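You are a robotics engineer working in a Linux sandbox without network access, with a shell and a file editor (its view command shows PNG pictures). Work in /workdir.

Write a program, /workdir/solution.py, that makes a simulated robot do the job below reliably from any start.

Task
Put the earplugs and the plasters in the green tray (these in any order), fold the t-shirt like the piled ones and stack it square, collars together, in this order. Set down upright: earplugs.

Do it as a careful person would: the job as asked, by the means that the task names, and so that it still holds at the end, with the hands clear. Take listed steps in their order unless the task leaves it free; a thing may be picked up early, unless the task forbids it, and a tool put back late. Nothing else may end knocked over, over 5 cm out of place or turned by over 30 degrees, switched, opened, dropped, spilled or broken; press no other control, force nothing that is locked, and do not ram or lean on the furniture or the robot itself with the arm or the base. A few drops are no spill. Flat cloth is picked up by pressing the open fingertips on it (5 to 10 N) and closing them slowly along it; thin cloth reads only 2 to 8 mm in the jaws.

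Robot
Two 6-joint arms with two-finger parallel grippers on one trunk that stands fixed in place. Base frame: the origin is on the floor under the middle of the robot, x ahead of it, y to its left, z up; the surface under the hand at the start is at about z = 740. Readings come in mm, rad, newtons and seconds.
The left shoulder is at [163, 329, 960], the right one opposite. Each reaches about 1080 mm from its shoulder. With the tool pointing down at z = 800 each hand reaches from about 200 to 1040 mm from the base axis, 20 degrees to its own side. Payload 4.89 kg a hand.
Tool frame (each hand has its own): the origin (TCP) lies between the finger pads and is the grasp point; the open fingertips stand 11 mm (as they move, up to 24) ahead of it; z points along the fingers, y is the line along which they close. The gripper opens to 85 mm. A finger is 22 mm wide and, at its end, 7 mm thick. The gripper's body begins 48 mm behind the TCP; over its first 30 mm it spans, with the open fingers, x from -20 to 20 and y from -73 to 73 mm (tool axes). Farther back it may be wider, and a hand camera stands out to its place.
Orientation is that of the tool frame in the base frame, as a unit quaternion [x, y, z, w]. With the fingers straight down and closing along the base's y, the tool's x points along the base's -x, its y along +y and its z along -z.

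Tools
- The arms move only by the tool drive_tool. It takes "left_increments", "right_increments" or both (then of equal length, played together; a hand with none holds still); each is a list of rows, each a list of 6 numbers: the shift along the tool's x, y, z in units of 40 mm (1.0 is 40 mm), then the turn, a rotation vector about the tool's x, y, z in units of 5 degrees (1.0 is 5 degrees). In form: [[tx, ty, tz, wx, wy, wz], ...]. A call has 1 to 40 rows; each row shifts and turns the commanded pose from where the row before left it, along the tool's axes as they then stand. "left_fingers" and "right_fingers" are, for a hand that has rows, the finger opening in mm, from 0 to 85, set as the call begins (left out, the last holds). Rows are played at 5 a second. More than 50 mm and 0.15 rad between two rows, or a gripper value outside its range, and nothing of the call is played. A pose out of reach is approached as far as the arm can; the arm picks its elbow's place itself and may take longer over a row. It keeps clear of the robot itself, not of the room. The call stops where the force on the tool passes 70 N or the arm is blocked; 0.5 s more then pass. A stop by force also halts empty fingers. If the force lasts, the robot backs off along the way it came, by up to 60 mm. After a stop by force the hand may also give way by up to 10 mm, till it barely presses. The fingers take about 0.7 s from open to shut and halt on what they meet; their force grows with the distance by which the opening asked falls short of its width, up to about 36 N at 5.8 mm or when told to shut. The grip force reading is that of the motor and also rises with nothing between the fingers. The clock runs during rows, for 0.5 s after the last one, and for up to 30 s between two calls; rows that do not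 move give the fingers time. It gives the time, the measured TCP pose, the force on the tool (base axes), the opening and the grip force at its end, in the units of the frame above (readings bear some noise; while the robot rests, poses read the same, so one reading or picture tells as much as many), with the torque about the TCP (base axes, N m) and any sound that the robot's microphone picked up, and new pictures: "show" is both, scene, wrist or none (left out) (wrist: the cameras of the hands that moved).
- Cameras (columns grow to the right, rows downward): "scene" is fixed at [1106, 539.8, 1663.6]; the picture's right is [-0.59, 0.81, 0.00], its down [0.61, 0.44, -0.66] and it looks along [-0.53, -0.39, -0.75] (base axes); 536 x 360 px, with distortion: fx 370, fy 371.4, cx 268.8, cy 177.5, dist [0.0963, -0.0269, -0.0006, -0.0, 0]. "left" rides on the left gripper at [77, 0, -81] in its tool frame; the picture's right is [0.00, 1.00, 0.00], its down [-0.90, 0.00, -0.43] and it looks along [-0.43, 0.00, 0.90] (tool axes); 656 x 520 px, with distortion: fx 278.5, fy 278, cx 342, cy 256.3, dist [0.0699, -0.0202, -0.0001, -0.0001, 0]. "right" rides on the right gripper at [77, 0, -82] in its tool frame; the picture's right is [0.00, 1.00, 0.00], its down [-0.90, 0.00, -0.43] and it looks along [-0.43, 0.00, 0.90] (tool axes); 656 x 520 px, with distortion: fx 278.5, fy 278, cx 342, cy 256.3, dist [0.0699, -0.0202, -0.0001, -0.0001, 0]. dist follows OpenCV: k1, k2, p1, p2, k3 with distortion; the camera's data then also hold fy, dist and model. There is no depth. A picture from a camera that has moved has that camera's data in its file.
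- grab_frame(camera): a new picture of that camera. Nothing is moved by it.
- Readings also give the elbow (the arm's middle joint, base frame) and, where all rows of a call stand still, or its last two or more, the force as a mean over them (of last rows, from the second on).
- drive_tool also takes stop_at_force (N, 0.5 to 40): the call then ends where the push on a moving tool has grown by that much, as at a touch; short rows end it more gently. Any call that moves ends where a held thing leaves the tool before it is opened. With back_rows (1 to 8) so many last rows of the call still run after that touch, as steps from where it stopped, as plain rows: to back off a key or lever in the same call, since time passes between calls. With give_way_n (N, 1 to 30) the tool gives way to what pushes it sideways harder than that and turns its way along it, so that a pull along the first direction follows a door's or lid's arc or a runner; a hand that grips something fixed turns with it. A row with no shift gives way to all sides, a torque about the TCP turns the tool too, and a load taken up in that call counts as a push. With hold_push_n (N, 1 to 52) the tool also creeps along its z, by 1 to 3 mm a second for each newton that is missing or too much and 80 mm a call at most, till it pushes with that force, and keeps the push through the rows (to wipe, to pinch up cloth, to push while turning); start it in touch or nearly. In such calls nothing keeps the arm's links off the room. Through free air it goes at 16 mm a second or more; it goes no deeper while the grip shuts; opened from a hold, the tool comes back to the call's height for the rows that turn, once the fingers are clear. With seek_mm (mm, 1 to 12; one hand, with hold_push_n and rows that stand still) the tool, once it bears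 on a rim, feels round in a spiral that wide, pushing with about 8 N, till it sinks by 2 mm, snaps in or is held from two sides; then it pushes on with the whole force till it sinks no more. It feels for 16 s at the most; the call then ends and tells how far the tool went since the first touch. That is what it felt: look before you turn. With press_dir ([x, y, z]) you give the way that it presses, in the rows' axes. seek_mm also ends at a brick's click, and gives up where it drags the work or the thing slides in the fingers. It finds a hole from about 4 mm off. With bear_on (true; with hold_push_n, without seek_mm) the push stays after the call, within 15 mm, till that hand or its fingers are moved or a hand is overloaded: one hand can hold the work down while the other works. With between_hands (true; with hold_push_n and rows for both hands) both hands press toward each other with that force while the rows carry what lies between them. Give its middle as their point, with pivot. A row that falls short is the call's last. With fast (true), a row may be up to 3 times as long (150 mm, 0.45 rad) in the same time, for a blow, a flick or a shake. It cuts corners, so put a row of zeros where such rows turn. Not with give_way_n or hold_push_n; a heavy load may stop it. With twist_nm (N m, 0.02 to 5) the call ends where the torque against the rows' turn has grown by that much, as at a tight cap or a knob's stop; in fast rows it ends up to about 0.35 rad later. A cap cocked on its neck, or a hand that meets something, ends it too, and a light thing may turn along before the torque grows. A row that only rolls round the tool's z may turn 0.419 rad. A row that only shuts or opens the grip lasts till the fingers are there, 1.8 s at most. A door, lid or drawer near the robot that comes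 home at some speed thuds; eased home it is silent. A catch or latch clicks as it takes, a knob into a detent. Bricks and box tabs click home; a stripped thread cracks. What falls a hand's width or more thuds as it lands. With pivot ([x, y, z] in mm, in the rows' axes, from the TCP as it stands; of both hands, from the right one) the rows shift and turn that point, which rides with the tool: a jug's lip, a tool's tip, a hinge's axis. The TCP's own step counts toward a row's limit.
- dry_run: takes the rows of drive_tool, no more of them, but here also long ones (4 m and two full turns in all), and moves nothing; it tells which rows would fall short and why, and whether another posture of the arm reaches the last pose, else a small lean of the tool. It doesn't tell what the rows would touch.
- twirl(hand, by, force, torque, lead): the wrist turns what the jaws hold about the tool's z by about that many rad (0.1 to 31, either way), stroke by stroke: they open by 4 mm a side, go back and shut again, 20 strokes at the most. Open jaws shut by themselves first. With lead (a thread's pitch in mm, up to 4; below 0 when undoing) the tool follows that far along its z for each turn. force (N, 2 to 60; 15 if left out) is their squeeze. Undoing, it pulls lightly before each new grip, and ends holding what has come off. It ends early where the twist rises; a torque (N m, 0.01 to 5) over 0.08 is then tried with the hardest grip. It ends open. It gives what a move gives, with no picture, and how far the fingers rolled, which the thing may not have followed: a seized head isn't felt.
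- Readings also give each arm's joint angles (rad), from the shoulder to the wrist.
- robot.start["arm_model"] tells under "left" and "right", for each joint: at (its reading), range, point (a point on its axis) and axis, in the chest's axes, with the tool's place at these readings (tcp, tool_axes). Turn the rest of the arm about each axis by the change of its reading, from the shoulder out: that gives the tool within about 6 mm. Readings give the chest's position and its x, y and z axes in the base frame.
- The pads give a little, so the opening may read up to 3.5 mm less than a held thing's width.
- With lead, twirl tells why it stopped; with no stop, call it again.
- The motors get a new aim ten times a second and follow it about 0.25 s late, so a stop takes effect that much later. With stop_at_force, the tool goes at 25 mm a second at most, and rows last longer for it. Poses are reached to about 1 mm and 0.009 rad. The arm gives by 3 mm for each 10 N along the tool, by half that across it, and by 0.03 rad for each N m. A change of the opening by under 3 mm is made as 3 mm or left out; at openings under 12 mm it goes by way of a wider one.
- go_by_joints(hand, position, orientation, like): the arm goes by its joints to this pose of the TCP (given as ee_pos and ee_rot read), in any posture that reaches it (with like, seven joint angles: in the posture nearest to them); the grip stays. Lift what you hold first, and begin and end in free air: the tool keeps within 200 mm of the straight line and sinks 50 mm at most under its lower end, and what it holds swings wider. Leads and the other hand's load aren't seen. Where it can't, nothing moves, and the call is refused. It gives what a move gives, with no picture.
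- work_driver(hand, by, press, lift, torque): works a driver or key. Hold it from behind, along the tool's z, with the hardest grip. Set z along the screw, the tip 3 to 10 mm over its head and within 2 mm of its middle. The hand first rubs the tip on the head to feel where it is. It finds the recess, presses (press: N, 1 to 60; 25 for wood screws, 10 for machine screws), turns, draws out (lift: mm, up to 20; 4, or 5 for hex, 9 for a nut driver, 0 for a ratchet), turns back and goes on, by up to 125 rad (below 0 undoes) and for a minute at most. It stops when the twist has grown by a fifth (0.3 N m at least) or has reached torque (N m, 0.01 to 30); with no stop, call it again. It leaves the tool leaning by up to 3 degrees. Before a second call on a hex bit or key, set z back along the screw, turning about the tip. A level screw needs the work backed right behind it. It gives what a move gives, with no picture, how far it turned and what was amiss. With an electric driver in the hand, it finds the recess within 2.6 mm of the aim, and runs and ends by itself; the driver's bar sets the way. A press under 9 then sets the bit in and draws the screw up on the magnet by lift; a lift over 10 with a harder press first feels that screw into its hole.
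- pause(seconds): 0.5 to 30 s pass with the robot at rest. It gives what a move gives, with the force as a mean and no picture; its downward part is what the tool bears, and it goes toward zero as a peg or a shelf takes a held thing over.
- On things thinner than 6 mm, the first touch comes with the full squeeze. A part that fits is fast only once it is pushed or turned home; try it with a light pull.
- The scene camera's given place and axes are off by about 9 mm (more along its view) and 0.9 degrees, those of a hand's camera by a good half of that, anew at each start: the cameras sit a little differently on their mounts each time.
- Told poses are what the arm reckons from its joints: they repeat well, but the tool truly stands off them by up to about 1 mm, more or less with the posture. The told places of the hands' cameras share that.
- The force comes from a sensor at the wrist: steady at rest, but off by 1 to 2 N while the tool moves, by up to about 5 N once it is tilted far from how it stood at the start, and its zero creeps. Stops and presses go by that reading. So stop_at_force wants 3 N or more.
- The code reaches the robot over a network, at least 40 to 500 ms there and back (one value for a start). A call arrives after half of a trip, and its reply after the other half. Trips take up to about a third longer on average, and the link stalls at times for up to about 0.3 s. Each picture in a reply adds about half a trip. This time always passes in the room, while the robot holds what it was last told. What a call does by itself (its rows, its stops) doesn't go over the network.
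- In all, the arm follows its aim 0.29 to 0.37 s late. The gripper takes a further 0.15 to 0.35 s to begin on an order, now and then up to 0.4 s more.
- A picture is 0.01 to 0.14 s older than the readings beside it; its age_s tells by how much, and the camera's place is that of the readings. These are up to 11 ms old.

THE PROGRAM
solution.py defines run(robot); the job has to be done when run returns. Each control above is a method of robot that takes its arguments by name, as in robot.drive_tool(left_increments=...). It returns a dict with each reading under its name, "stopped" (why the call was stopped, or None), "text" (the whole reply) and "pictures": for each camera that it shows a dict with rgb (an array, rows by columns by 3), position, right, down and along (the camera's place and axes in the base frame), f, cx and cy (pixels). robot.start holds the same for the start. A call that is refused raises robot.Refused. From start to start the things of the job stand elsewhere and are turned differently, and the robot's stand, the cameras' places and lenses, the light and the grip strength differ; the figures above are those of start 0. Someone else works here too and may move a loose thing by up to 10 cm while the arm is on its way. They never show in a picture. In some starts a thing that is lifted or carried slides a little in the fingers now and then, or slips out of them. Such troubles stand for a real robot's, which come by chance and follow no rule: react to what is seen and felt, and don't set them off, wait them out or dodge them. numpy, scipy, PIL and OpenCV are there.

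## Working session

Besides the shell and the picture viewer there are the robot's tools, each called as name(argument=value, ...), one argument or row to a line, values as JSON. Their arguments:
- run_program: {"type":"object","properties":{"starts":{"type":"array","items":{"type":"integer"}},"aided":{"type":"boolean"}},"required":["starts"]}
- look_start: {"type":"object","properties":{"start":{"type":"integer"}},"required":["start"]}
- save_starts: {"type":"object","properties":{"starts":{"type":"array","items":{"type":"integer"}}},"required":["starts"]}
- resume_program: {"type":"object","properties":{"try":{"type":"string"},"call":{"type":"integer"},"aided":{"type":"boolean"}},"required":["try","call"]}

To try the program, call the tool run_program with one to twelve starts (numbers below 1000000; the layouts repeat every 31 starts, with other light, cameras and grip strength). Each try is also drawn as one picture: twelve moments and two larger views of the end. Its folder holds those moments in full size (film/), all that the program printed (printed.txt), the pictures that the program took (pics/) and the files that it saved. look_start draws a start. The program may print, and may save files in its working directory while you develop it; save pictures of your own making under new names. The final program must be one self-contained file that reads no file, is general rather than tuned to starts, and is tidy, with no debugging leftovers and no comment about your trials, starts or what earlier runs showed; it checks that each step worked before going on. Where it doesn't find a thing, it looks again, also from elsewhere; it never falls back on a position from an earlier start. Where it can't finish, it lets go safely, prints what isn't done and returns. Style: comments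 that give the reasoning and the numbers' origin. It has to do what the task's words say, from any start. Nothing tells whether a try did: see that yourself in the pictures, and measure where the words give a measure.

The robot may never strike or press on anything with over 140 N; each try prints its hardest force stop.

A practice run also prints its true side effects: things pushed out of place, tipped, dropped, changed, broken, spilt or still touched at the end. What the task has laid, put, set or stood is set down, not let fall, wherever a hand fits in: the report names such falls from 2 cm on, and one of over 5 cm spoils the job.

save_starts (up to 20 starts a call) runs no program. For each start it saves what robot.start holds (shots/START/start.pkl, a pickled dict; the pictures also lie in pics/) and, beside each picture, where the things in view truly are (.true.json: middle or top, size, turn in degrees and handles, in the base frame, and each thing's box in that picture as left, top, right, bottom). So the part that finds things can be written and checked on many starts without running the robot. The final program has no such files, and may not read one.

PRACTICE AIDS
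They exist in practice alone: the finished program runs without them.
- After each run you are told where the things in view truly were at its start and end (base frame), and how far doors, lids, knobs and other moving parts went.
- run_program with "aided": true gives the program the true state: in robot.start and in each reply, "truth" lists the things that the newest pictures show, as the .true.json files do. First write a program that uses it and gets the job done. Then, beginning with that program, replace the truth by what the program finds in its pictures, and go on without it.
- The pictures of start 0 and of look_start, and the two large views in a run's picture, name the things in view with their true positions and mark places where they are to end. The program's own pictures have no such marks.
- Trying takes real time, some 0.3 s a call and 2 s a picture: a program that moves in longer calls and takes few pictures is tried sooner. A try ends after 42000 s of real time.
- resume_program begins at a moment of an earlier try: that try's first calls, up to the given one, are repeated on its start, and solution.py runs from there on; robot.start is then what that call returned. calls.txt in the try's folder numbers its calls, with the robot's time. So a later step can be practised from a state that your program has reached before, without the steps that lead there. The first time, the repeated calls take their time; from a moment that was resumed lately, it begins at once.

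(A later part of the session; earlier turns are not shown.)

View /workdir/v/sheet0.png

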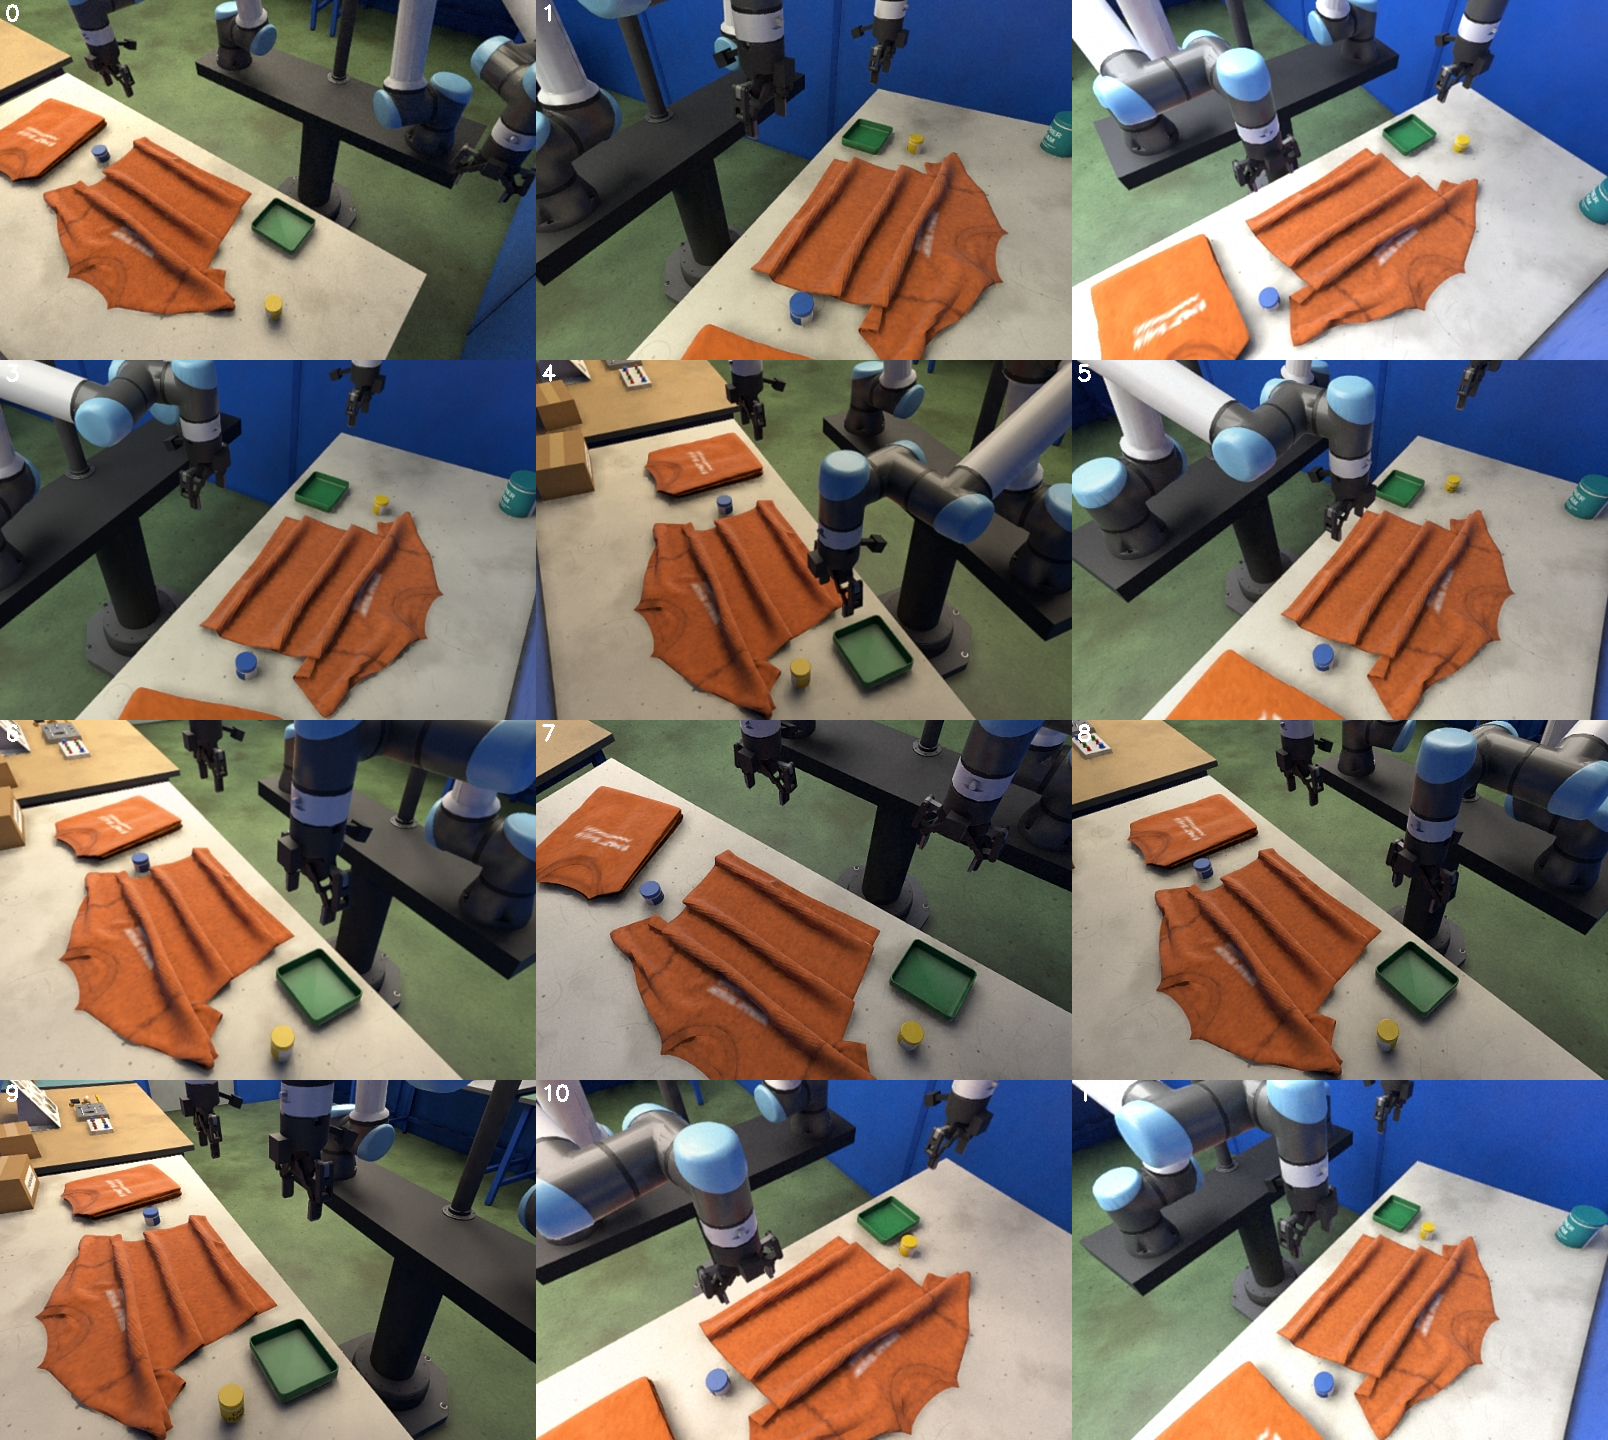

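View /workdir/v/sheet1.png

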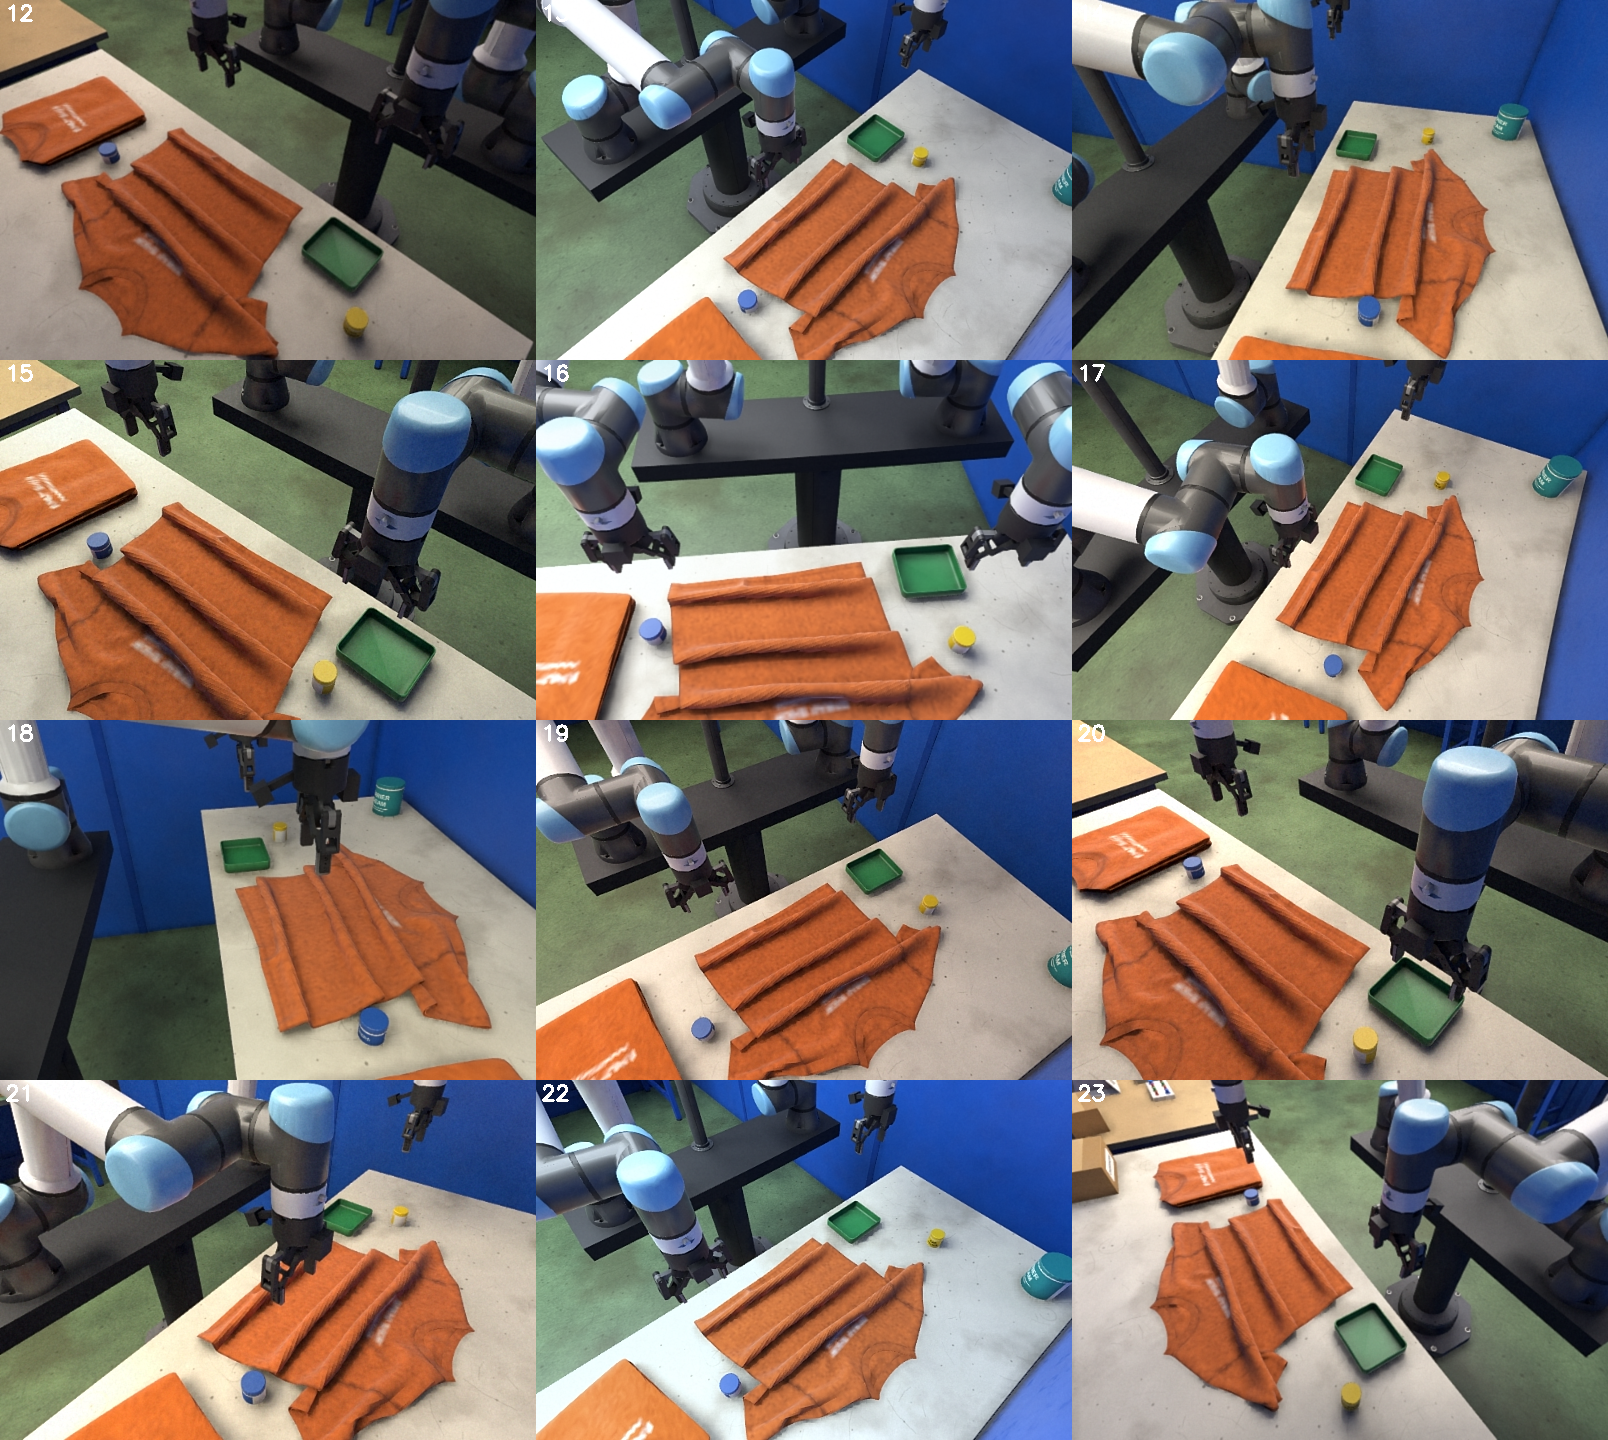

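View /workdir/v/sheet2.png

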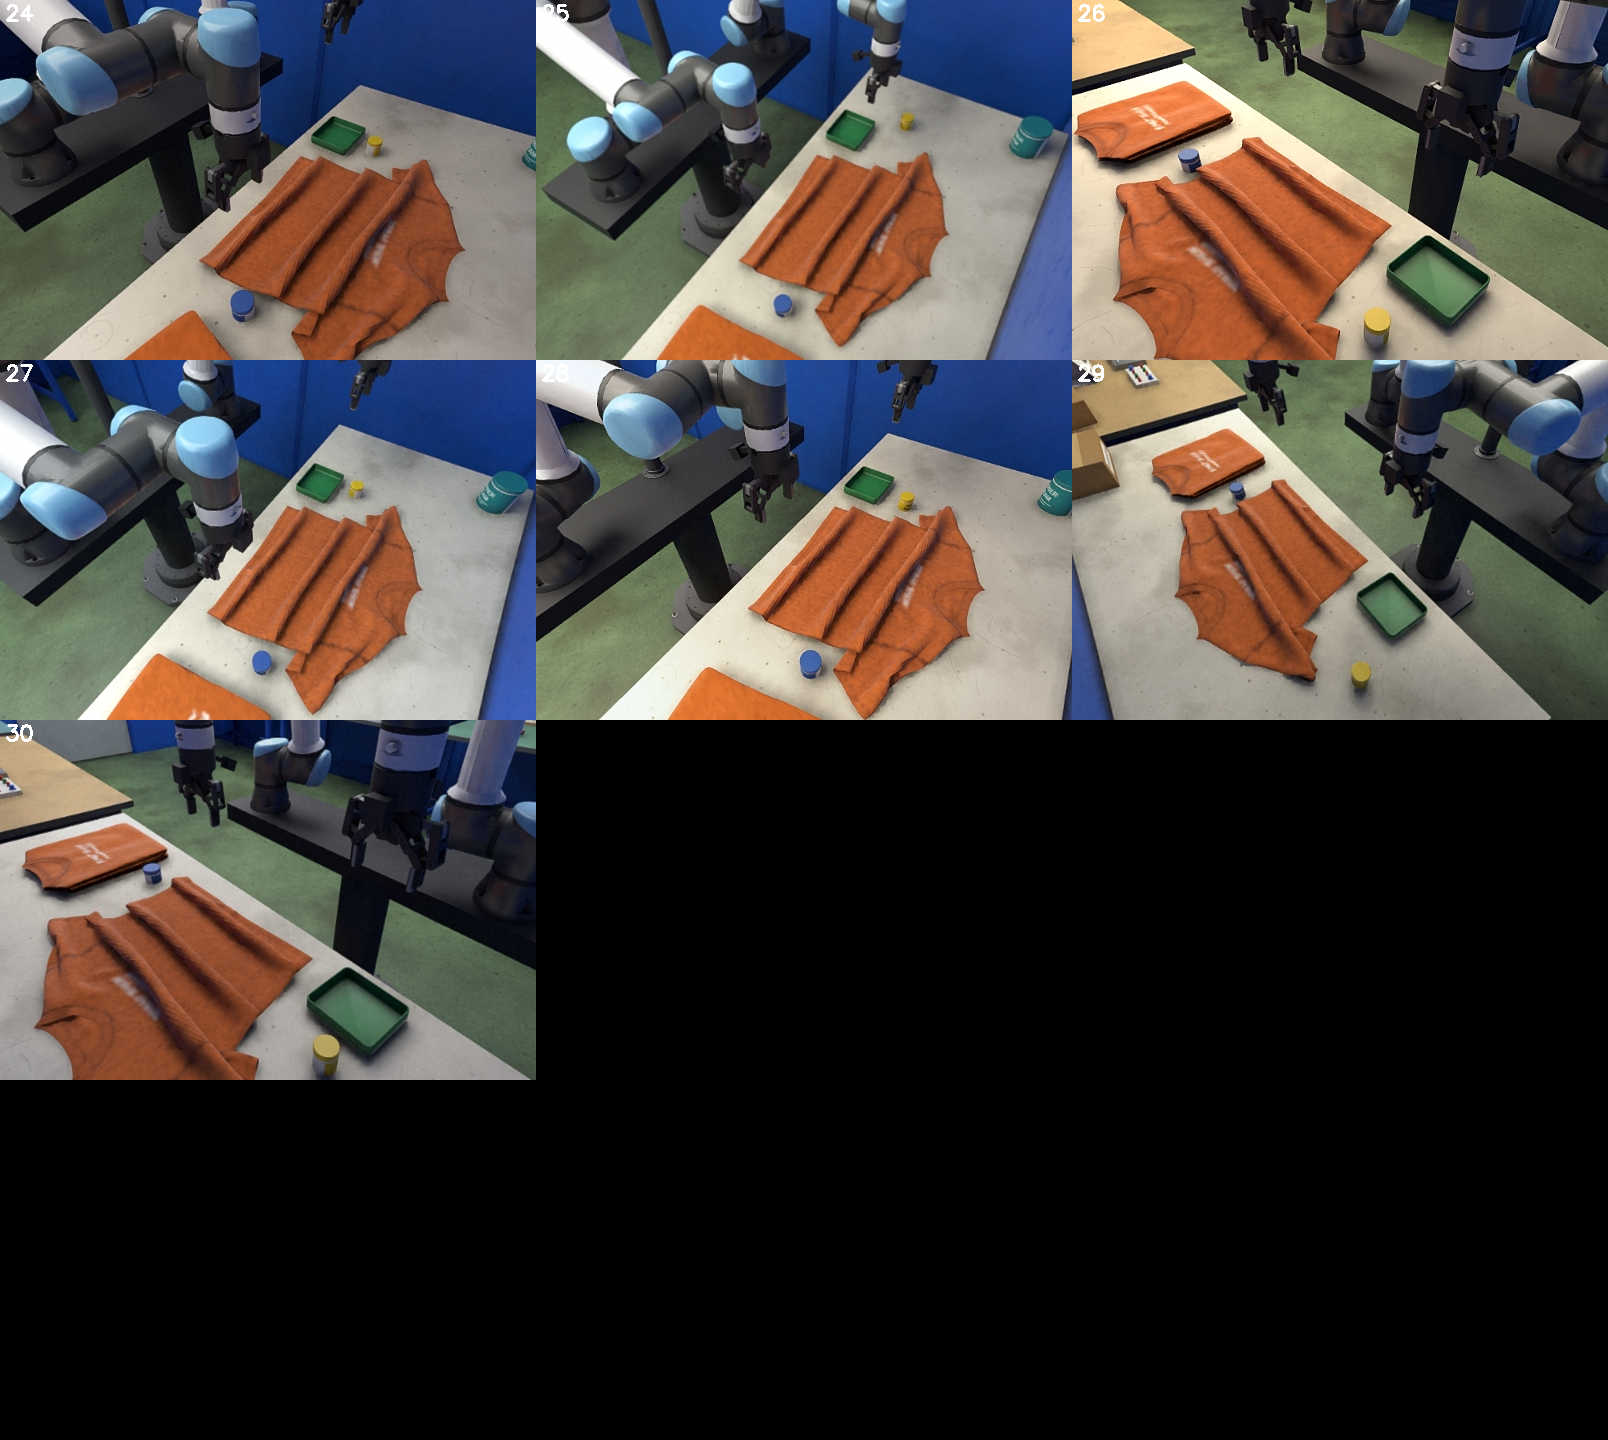

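```bash
cd /workdir; cat > dev/tab.py <<'E'
import pickle,numpy as np,cv2,sys,json
def load(s): return pickle.load(open(f'/workdir/shots/{s}/start.pkl','rb'))
for s in range(31):
    d=load(s);T={}
    for c in ['scene','left','right']:
        for x in json.load(open(f'shots/{s}/pics/000_{c}.true.json'))['things']:
            n=x['name']
            if n.startswith('folded'): n+=str(int(x['centre'][2]))
            if 'centre' in x: T[n]=x
    c=np.array(T['orange t-shirt']['centre'][:2])
    print(s,c,'|',' '.join(f"{n[:3]}{n[-2:]} {np.array(x['centre'][:2])-c} {x.get('yaw')}" for n,x in sorted(T.items()) if n!='orange t-shirt'))
E
python3 dev/tab.py
python3 - <<'E'
import pickle,numpy as np,cv2
def load(s): return pickle.load(open(f'/workdir/shots/{s}/start.pkl','rb'))
a=load(7)['pictures']['scene']['rgb'][:,:,::-1]
b=load(26)['pictures']['scene']['rgb'][:,:,::-1]
cv2.imwrite('v/a.png',np.vstack([cv2.resize(a[50:,:400],None,fx=3,fy=3,interpolation=cv2.INTER_CUBIC),cv2.resize(b[60:200,:200],None,fx=6,fy=6,interpolation=cv2.INTER_CUBIC)]))
E
```

```text
0 [ 807. -129.] | eargs [  7. 460.] -122.0 fol49 [  -4. -553.] -82.0 fol69 [  -9. -554.] -80.0 plars [ -80. -327.] -109.0
1 [757. -29.] | eargs [-52. 353.] -100.0 greay [-209.  339.] -90.0 plars [ -83. -318.] -101.0
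2 [707. -29.] | eargs [-65. 441.] 82.0 fol49 [ -81. -551.] -96.0 fol69 [ -86. -538.] -93.0 greay [-209.  339.] -90.0 plars [  11. -335.] -105.0
3 [807.  21.] | eargs [-17. 354.] -117.0 greay [-209.  339.] -90.0 plars [ -71. -330.] -104.0
4 [757.  71.] | eargs [-34. 327.] -102.0 greay [-209.  339.] -90.0 plars [ -85. -315.] -67.0
5 [757. -79.] | eargs [-59. 449.] 35.0 greay [-209.  339.] -90.0 plars [ -73. -320.] -60.0
6 [757.  21.] | eargs [-66. 415.] -1.0 greay [-209.  339.] -90.0 plars [ -19. -292.] -86.0
7 [807.  21.] | eargs [-63. 357.] -67.0 greay [-209.  339.] -90.0 plars [  -5. -335.] -93.0
8 [807.  21.] | eargs [-55. 391.] -79.0 greay [-209.  339.] -90.0 plars [ -15. -325.] -92.0
9 [ 807. -129.] | eargs [-61. 383.] -167.0 greay [-209.  339.] -90.0 plars [ -74. -336.] -51.0
10 [757.  21.] | eargs [-93. 304.] -75.0 greay [-209.  339.] -90.0 plars [ -67. -312.] -85.0
11 [ 807. -129.] | eargs [-70. 304.] -109.0 greay [-209.  339.] -90.0 plars [ -39. -323.] -70.0
12 [807. -79.] | eargs [-89. 456.] 103.0 greay [-209.  339.] -90.0 plars [ -16. -333.] -85.0
13 [ 807. -129.] | eargs [-55. 365.] 102.0 greay [-209.  339.] -90.0 plars [ -89. -322.] -99.0
14 [757.  21.] | eargs [ 45. 450.] 61.0 plars [ -33. -297.] -97.0
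15 [757. -29.] | eargs [-84. 283.] -111.0 greay [-209.  339.] -90.0 plars [  -9. -300.] -114.0
16 [ 757. -129.] | eargs [-27. 360.] -102.0 fol49 [ -36. -529.] -98.0 fol69 [ -40. -516.] -96.0 greay [-209.  339.] -90.0 plars [-106. -309.] -94.0
17 [757.  71.] | eargs [  3. 412.] -32.0 greay [-209.  339.] -90.0 plars [ -31. -316.] -84.0
18 [757.  71.] | eargs [-81. 443.] 172.0 greay [-209.  339.] -90.0 plars [ -77. -315.] -90.0
19 [757. -79.] | eargs [-10. 394.] -104.0 greay [-209.  339.] -90.0 plars [ -28. -336.] -81.0
20 [807. -79.] | eargs [-62. 332.] -95.0 greay [-209.  339.] -90.0 plars [-135. -342.] -100.0
21 [707.  21.] | eargs [-64. 428.] -155.0 fol49 [ -45. -554.] -104.0 fol69 [ -47. -547.] -101.0 greay [-209.  339.] -90.0 plars [ -45. -307.] -94.0
22 [ 807. -129.] | eargs [ 29. 485.] 14.0 fol49 [ -43. -561.] -79.0 fol69 [ -47. -558.] -77.0 greay [-209.  339.] -90.0 plars [ -10. -301.] -80.0
23 [807. -79.] | eargs [-90. 442.] 160.0 fol49 [ -35. -543.] -96.0 fol69 [ -40. -530.] -93.0 greay [-209.  339.] -90.0 plars [-141. -327.] -87.0
24 [807. -79.] | eargs [-84. 337.] 158.0 fol49 [   0. -550.] -102.0 fol69 [  -3. -541.] -100.0 greay [-209.  339.] -90.0 plars [ -78. -314.] -81.0
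25 [ 757. -129.] | eargs [-52. 470.] -52.0 greay [-209.  339.] -90.0 plars [ -46. -333.] -89.0
26 [757.  21.] | eargs [-44. 339.] -65.0 greay [-209.  339.] -90.0 plars [ -37. -296.] -86.0
27 [807. -29.] | eargs [-79. 368.] -121.0 fol49 [ -68. -550.] -86.0 fol69 [ -73. -550.] -83.0 greay [-209.  339.] -90.0 plars [ -28. -315.] -72.0
28 [757.  71.] | eargs [-60. 312.] 60.0 greay [-209.  339.] -90.0 plars [ -17. -317.] -66.0
29 [807. -79.] | eargs [-29. 438.] 62.0 fol69 [ -38. -527.] -82.0 greay [-209.  339.] -90.0 plars [ -62. -312.] -101.0
30 [757.  21.] | eargs [-82. 371.] -103.0 greay [-209.  339.] -90.0 plars [-156. -349.] -88.0
```

View /workdir/v/a.png

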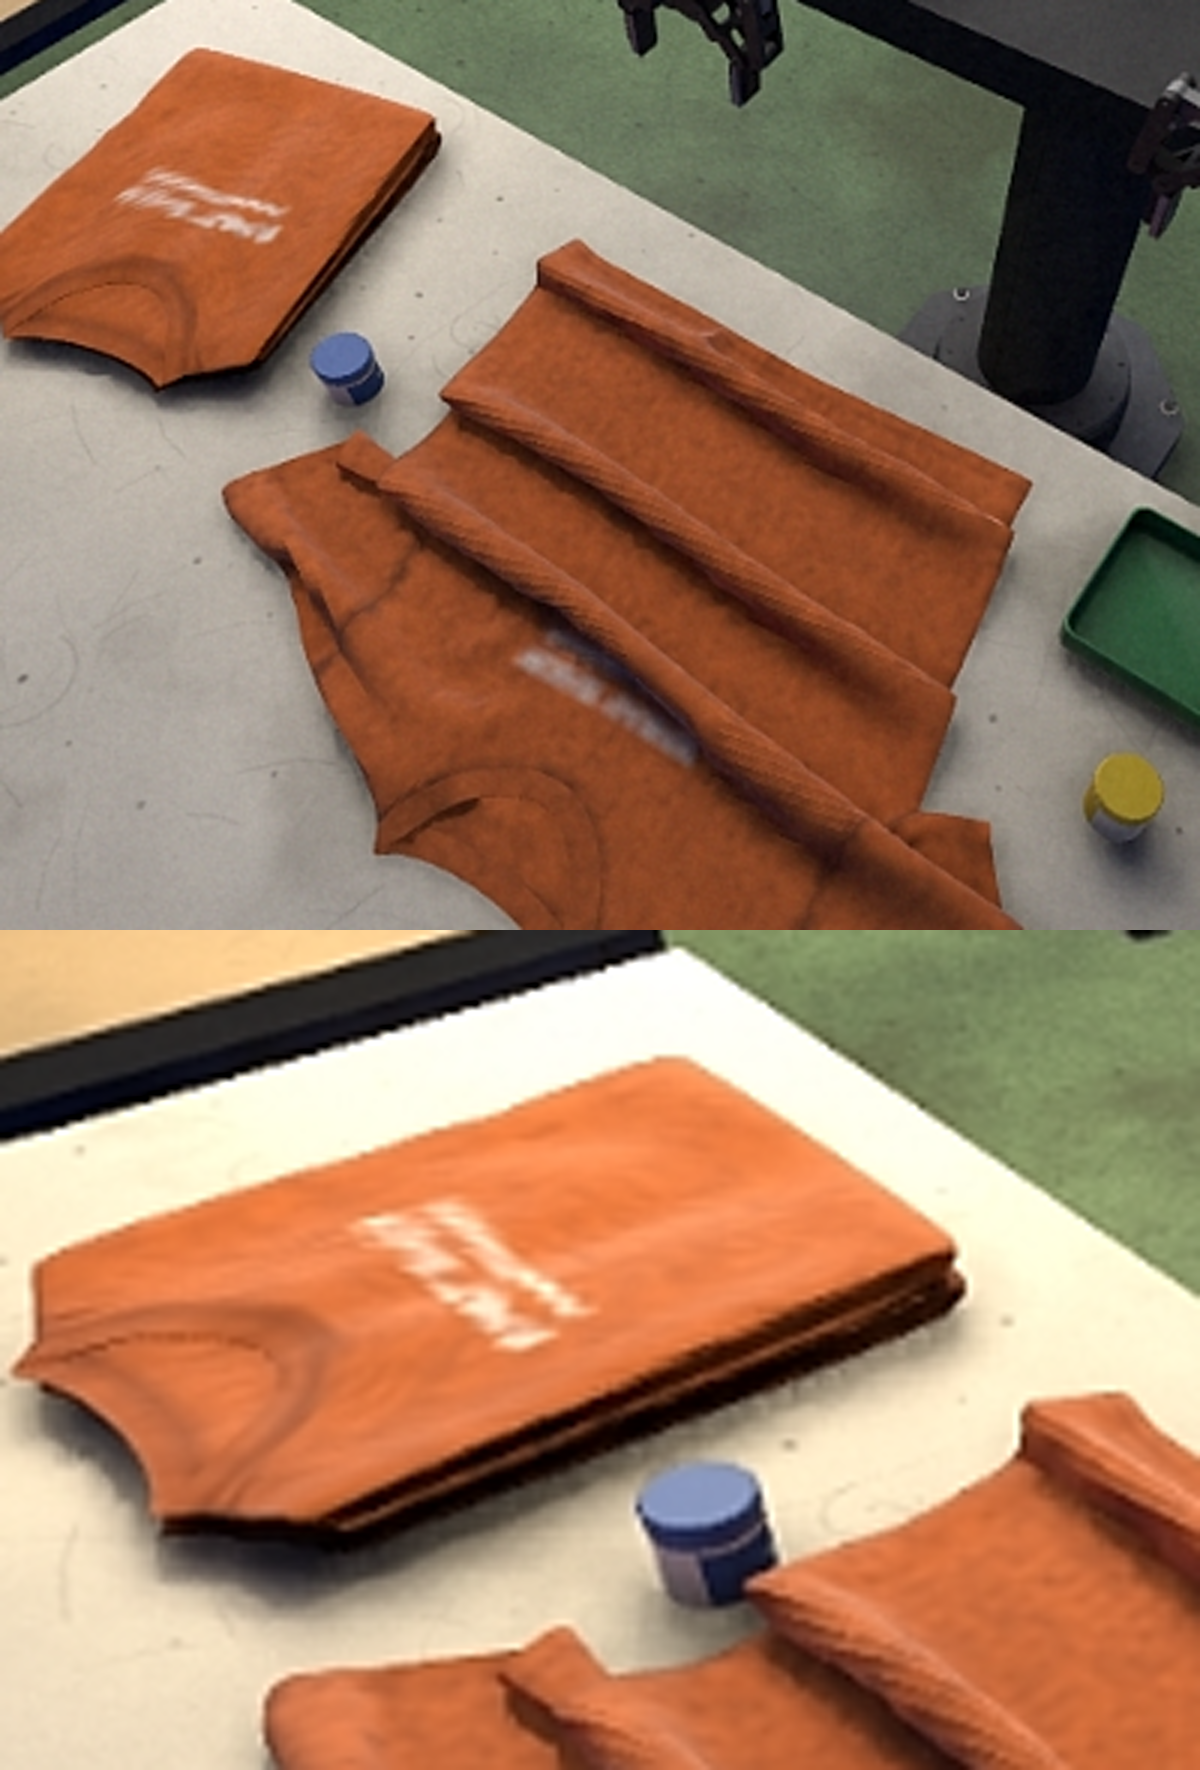

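```bash
cd /workdir; cat > dev/base.py <<'E'
import time, pickle
import cv2
import numpy as np
from scipy.spatial.transform import Rotation as Rot

TABLE = 740.0
DOWN = Rot.from_quat([0, 1, 0, 0])
def down(yaw=0.0, lean=0.0, toward=0.0):
    """tool down, turned by yaw about the vertical, fingertips leaned by `lean` toward azimuth `toward` (deg)"""
    a = np.radians(toward)
    return Rot.from_rotvec(np.radians(lean) * np.array([np.sin(a), -np.cos(a), 0])) * Rot.from_euler('z', yaw, degrees=True) * DOWN

class Rig:
    def __init__(s, robot):
        s.robot = robot; s.r = robot.start; s.n = 0; s.t0 = time.time(); s.k = 0
    def pos(s, h): return np.array(s.r[h + '_ee_pos'], float)
    def rot(s, h): return Rot.from_quat(s.r[h + '_ee_rot'])
    def log(s, tag=''):
        r = s.r
        print(f"#{s.n} t={r['time_s']:.1f} real={time.time()-s.t0:.0f} {tag} stop={r['stopped']}", *[f"| {h[0]} {r[h+'_ee_pos']} F{r[h+'_wrist_force']} w{r[h+'_grip_width']} g{r[h+'_grasp_force']}" for h in ('left', 'right')], flush=True)
    def drive(s, tag='', **kw):
        s.r = s.robot.drive_tool(**kw); s.n += 1; s.log(tag); return s.r
    def rows(s, h, poses):
        p, R = s.pos(h), s.rot(h); out = []
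        for q, Q in poses:
            out.append([*(R.inv().apply(q - p) / 40), *(np.degrees((R.inv() * Q).as_rotvec()) / 5)])
            p, R = q, Q
        return [[float(v) for v in r] for r in out]
    def path(s, ways, step=45, turn=8):
        """ways: {hand: [(p,R),...]} equal length; returns dense poses"""
        cur = {h: (s.pos(h), s.rot(h)) for h in ways}; out = {h: [] for h in ways}
        for i in range(len(next(iter(ways.values())))):
            n = 1; tg = {}
            for h in ways:
                q, Q = ways[h][i]; p, R = cur[h]
                q = p if q is None else np.array(q, float); Q = R if Q is None else Q; tg[h] = q, Q
                n = max(n, int(np.ceil(np.linalg.norm(q - p) / step)), int(np.ceil(np.degrees((R.inv() * Q).magnitude()) / turn)))
            for h in ways:
                (p, R), (q, Q) = cur[h], tg[h]; w = (R.inv() * Q).as_rotvec()
                out[h] += [(p + (q - p) * k / n, R * Rot.from_rotvec(w * k / n)) for k in range(1, n + 1)]
                cur[h] = q, Q
        return out
    def go(s, ways, step=45, turn=8, fingers=None, tag='', hold=0, **kw):
        d = s.path(ways, step, turn)
        for h in d: d[h] += [d[h][-1]] * hold
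        n = len(next(iter(d.values())))
        for i in range(0, n, 40):
            a = {h + '_increments': s.rows(h, d[h][i:i + 40]) for h in d}
            if fingers is not None:
                a.update({h + '_fingers': float(fingers[h] if isinstance(fingers, dict) else fingers) for h in d})
            s.drive(tag, **a, **kw)
            if s.r['stopped']: break
        return s.r
    def snap(s, cam, name=None):
        r = s.robot.grab_frame(camera=cam); s.n += 1
        p = r['pictures'][cam]
        if name:
            pickle.dump(dict(p, truth=r.get('truth'), reading={k: v for k, v in s.r.items() if k not in ('pictures',)}), open(f'{name}_{cam}.pkl', 'wb'))
        for t in r.get('truth') or []:
            if isinstance(t, dict) and t.get('name') == 'orange t-shirt': print('   ', name, {k: v for k, v in t.items() if k not in ('box', 'name')})
        return p
E
cat > dev/e1.py <<'E'
def run(robot):
    import os
    print(os.getcwd(), os.listdir('.'))
    print([a for a in dir(robot) if not a.startswith('_')])
    g = Rig(robot)
    print(robot.start.get('truth'))
    g.go({'left': [([600, 150, 1250], down())], 'right': [([600, -550, 1250], down())]})
    print(g.r['text'])
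    g.snap('left', 's1'); g.snap('right', 's1'); g.log()
    g.go({'left': [([750, 420, 1250], down())], 'right': [([720, -130, 1250], down())]})
    g.snap('left', 's2'); g.snap('right', 's2'); g.log()
    g.go({'right': [([720, -680, 1100], down())]})
    g.snap('right', 's3')
    r = robot.dry_run(right_increments=g.rows('right', [(np.array([1000., -400, 760]), down())]))
    print(r)
    r = robot.pause(seconds=5); g.r = r; g.log('pause')
E
cat dev/base.py dev/e1.py > solution.py
```

```text
(no output)
```

run_program(
  starts=[0],
  aided=true,
)

```text
start 0: the program ran to its end; ended at 21 s after 10 calls; force stops 0; side effects: none; picture: runs/003_start0/film.png
truly, at the start (base frame, mm): earplugs middle [814.0, 331.0, 766.0], turned -122.0 degrees; green tray top [598.0, 210.0, 744.0], turned -90.0 degrees; plasters middle [727.0, -456.0, 762.0], turned -109.0 degrees; orange t-shirt middle [807.0, -129.0, 750.0], its own corners (two of the hem, then the upper outer ends) [[550.0, 56.0, 742.0], [574.0, -417.0, 750.0], [947.0, -443.0, 743.0], [871.0, 239.0, 766.0]], the middle of its top edge [1035.0, -86.0, 742.0], 70% lying open; folded orange t-shirt middle [798.0, -683.0, 769.0], turned -80.0 degrees; folded orange t-shirt middle [803.0, -682.0, 749.0], turned -82.0 degrees
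truly, at the end (base frame, mm): earplugs middle [814.0, 331.0, 766.0], turned -122.0 degrees; green tray top [598.0, 210.0, 744.0], turned -90.0 degrees; plasters middle [727.0, -456.0, 762.0], turned -109.0 degrees; orange t-shirt middle [807.0, -129.0, 750.0], its own corners (two of the hem, then the upper outer ends) [[550.0, 56.0, 742.0], [574.0, -417.0, 750.0], [947.0, -443.0, 743.0], [871.0, 239.0, 766.0]], the middle of its top edge [1035.0, -86.0, 742.0], 70% lying open; folded orange t-shirt middle [798.0, -683.0, 769.0], turned -80.0 degrees; folded orange t-shirt middle [803.0, -682.0, 749.0], turned -82.0 degrees
], 'top_z': 785.0, 'own_corners': [[550.0, 56.0, 742.0], [574.0, -417.0, 750.0], [947.0, -443.0, 743.0], [871.0, 239.0, 766.0]], 'lies_open': 0.7, 'neck': [1035.0, -86.0, 742.0]}
#6 t=9.0 real=34  stop=None | l [750.7, 417.1, 1250.0] F[0.3, 0.5, 0.3] w85.2 g0.1 | r [720.0, -131.4, 1251.2] F[0.8, 0.1, 0.8] w85.2 g0.0
#7 t=14.1 real=49  stop=None | l [750.3, 416.9, 1250.4] F[0.3, 0.0, -0.1] w85.2 g0.1 | r [721.0, -677.9, 1099.8] F[0.7, 0.1, 0.8] w85.2 g0.1
    s3 {'centre': [807.0, -129.0, 750.0], 'corners': [[937.0, -467.0, 745.0], [876.0, 246.0, 742.0], [550.0, 56.0, 742.0], [574.0, -417.0, 750.0]], 'top_z': 785.0, 'own_corners': [[550.0, 56.0, 742.0], [574.0, -417.0, 750.0], [947.0, -443.0, 743.0], [871.0, 239.0, 766.0]], 'lies_open': 0.7, 'neck': [1035.0, -86.0, 742.0]}
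{'stopped': None, 'text': 'right hand would fall short: row 1 (row 1: joint 3 at its end (1 is at the shoulder); short by 24.0 mm and 0.0 rad; no clear posture reaches the last pose from here; it does with the tool turned by [0.367, -0.367, 0.0] rad about the base axes)', 'right hand would fall short': 'row 1 (row 1: joint 3 at its end (1 is at the shoulder); short by 24.0 mm and 0.0 rad; no clear posture reaches the last pose from here; it does with the tool turned by [0.367, -0.367, 0.0] rad about the base axes)', 'truth': [{'name': 'earplugs', 'centre': [814.0, 331.0, 766.0], 'size': [44.0, 44.0, 52.0], 'yaw': -122.0, 'tilt': 0, 'foot_top_z': [740.0, 792.0]}, {'name': 'green tray', 'top': [598.0, 210.0, 744.0], 'size': [142.0, 122.0], 'yaw': -90.0}, {'name': 'plasters', 'centre': [727.0, -456.0, 762.0], 'size': [48.0, 48.0, 44.0], 'yaw': -109.0, 'tilt': 0, 'foot_top_z': [740.0, 784.0]}, {'name': 'orange t-shirt', 'centre': [807.0, -129.0, 750.0], 'corners': [[937.0, -467.0, 745.0], [876.0, 246.0, 742.0], [550.0, 56.0, 742.0], [574.0, -417.0, 750.0]], 'top_z': 785.0, 'own_corners': [[550.0, 56.0, 742.0], [574.0, -417.0, 750.0], [947.0, -443.0, 743.0], [871.0, 239.0, 766.0]], 'lies_open': 0.7, 'neck': [1035.0, -86.0, 742.0]}, {'name': 'folded orange t-shirt', 'centre': [798.0, -683.0, 769.0], 'size': [286.0, 372.0, 20.0], 'yaw': -80.0, 'tilt': 0, 'foot_top_z': [760.0, 779.0]}, {'name': 'folded orange t-shirt', 'centre': [803.0, -682.0, 749.0], 'size': [286.0, 372.0, 20.0], 'yaw': -82.0, 'tilt': 0, 'foot_top_z': [736.0, 762.0]}], 'pictures': {}}
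#8 t=20.5 real=70 pause stop=None | l [750.3, 416.9, 1250.4] F[0.2, 0.0, 0.0] w85.2 g0.0 | r [721.0, -677.9, 1099.8] F[0.4, 0.1, 1.1] w85.2 g0.0
```

```bash
cd /workdir; ls -R runs | head -70; cut -c1-400 runs/003_start0/printed.txt | head -50; cat runs/003_start0/calls.txt | cut -c1-200
```

```text
runs:
003_start0

runs/003_start0:
calls.txt
film
film.png
pics
printed.txt
s1_left.pkl
s1_right.pkl
s2_left.pkl
s2_right.pkl
s3_right.pkl
solution.py

runs/003_start0/film:
00_0s.png
01_0s.png
02_5s.png
03_5s.png
04_5s.png
05_14s.png
06_14s.png
07_21s.png
08_21s.png
09_21s.png
10_21s.png
11_21s.png

runs/003_start0/pics:
000_left.json
000_left.png
000_right.json
000_right.png
000_scene.json
000_scene.png
002_left.json
002_left.png
003_right.json
003_right.png
006_left.json
006_left.png
007_right.json
007_right.png
010_right.json
010_right.png
/workdir/runs/003_start0 ['.link', 'solution.py', 'printed.txt', 'pics']
['Refused', 'start']
[{'name': 'earplugs', 'centre': [814.0, 331.0, 766.0], 'size': [44.0, 44.0, 52.0], 'yaw': -122.0, 'tilt': 0, 'foot_top_z': [740.0, 792.0]}, {'name': 'green tray', 'top': [598.0, 210.0, 744.0], 'size': [142.0, 122.0], 'yaw': -90.0}, {'name': 'plasters', 'centre': [727.0, -456.0, 762.0], 'size': [48.0, 48.0, 44.0], 'yaw': -109.0, 'tilt': 0, 'foot_top_z': [740.0, 784.0]}, {'name': 'orange t-shirt', '
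#1 t=4.3 real=12  stop=None | l [600.4, 151.4, 1250.9] F[-0.4, -0.4, 0.6] w85.2 g0.0 | r [599.1, -550.0, 1249.6] F[0.2, 0.3, -0.3] w85.2 g0.1
time_s: 4.3
left_ee_pos: [600.4, 151.4, 1250.9]
left_ee_rot: [-0.001, 1.0, 0.0, -0.002]
left_wrist_force: [-0.4, -0.4, 0.6]
left_ft_torque: [0.05, -0.05, 0.0]
left_grip_width: 85.2
left_grasp_force: 0.0
left_joint angles: [0.237, 0.281, 0.0, 0.967, 1.243, 1.571, 0.237]
left_elbow: [172.9, 386.0, 1368.1]
right_ee_pos: [599.1, -550.0, 1249.6]
right_ee_rot: [0.0, 1.0, 0.0, 0.0]
right_wrist_force: [0.2, 0.3, -0.3]
right_ft_torque: [-0.04, 0.03, 0.0]
right_grip_width: 85.2
right_grasp_force: 0.1
right_joint angles: [-0.48, 0.147, 0.0, 1.136, 1.283, 1.571, -0.48]
right_elbow: [117.9, -442.0, 1379.9]
left joints allow a turn about the tool's z of: [3.142, -2.793]
right joints allow a turn about the tool's z of: [3.491, -2.443]
chest position: [0.1, 0.2, 960.0]
chest axes: [[1.0, 0.0, 0.0], [0.0, 1.0, 0.0], [0.0, 0.0, 1.0]]
    s1 {'centre': [807.0, -129.0, 750.0], 'corners': [[937.0, -467.0, 745.0], [876.0, 246.0, 742.0], [550.0, 56.0, 742.0], [574.0, -417.0, 750.0]], 'top_z': 785.0, 'own_corners': [[550.0, 56.0, 742.0], [574.0, -417.0, 750.0], [947.0, -443.0, 743.0], [871.0, 239.0, 766.0]], 'lies_open': 0.7, 'neck': [1035.0, -86.0, 742.0]}
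    s1 {'centre': [807.0, -129.0, 750.0], 'corners': [[937.0, -467.0, 745.0], [876.0, 246.0, 742.0], [550.0, 56.0, 742.0], [574.0, -417.0, 750.0]], 'top_z': 785.0, 'own_corners': [[550.0, 56.0, 742.0], [574.0, -417.0, 750.0], [947.0, -443.0, 743.0], [871.0, 239.0, 766.0]], 'lies_open': 0.7, 'neck': [1035.0, -86.0, 742.0]}
#3 t=4.3 real=17  stop=None | l [600.4, 151.4, 1250.9] F[-0.4, -0.4, 0.6] w85.2 g0.0 | r [599.1, -550.0, 1249.6] F[0.2, 0.3, -0.3] w85.2 g0.1
#4 t=9.0 real=30  stop=None | l [750.7, 417.1, 1250.0] F[0.3, 0.5, 0.3] w85.2 g0.1 | r [720.0, -131.4, 1251.2] F[0.8, 0.1, 0.8] w85.2 g0.0
    s2 {'centre': [807.0, -129.0, 750.0], 'corners': [[937.0, -467.0, 745.0], [876.0, 246.0, 742.0], [550.0, 56.0, 742.0], [574.0, -417.0, 750.0]], 'top_z': 785.0, 'own_corners': [[550.0, 56.0, 742.0], [574.0, -417.0, 750.0], [947.0, -443.0, 743.0], [871.0, 239.0, 766.0]], 'lies_open': 0.7, 'neck': [1035.0, -86.0, 742.0]}
    s2 {'centre': [807.0, -129.0, 750.0], 'corners': [[937.0, -467.0, 745.0], [876.0, 246.0, 742.0], [550.0, 56.0, 742.0], [574.0, -417.0, 750.0]], 'top_z': 785.0, 'own_corners': [[550.0, 56.0, 742.0], [574.0, -417.0, 750.0], [947.0, -443.0, 743.0], [871.0, 239.0, 766.0]], 'lies_open': 0.7, 'neck': [1035.0, -86.0, 742.0]}
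#6 t=9.0 real=34  stop=None | l [750.7, 417.1, 1250.0] F[0.3, 0.5, 0.3] w85.2 g0.1 | r [720.0, -131.4, 1251.2] F[0.8, 0.1, 0.8] w85.2 g0.0
#7 t=14.1 real=49  stop=None | l [750.3, 416.9, 1250.4] F[0.3, 0.0, -0.1] w85.2 g0.1 | r [721.0, -677.9, 1099.8] F[0.7, 0.1, 0.8] w85.2 g0.1
    s3 {'centre': [807.0, -129.0, 750.0], 'corners': [[937.0, -467.0, 745.0], [876.0, 246.0, 742.0], [550.0, 56.0, 742.0], [574.0, -417.0, 750.0]], 'top_z': 785.0, 'own_corners': [[550.0, 56.0, 742.0], [574.0, -417.0, 750.0], [947.0, -443.0, 743.0], [871.0, 239.0, 766.0]], 'lies_open': 0.7, 'neck': [1035.0, -86.0, 742.0]}
{'stopped': None, 'text': 'right hand would fall short: row 1 (row 1: joint 3 at its end (1 is at the shoulder); short by 24.0 mm and 0.0 rad; no clear posture reaches the last pose from here; it does with the tool turned by [0.367, -0.367, 0.0] rad about the base axes)', 'right hand would fall short': 'row 1 (row 1: joint 3 at its end (1 is at the shoulder); short by 24.0 mm and 0.0 rad; no clear
#8 t=20.5 real=70 pause stop=None | l [750.3, 416.9, 1250.4] F[0.2, 0.0, 0.0] w85.2 g0.0 | r [721.0, -677.9, 1099.8] F[0.4, 0.1, 1.1] w85.2 g0.0
1 4.3 s drive_tool
2 4.6 s grab_frame
3 5.0 s grab_frame
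4 9.0 s drive_tool
5 9.2 s grab_frame
6 9.6 s grab_frame
7 14.1 s drive_tool
8 14.4 s grab_frame
9 14.7 s dry_run
10 20.5 s pause
```

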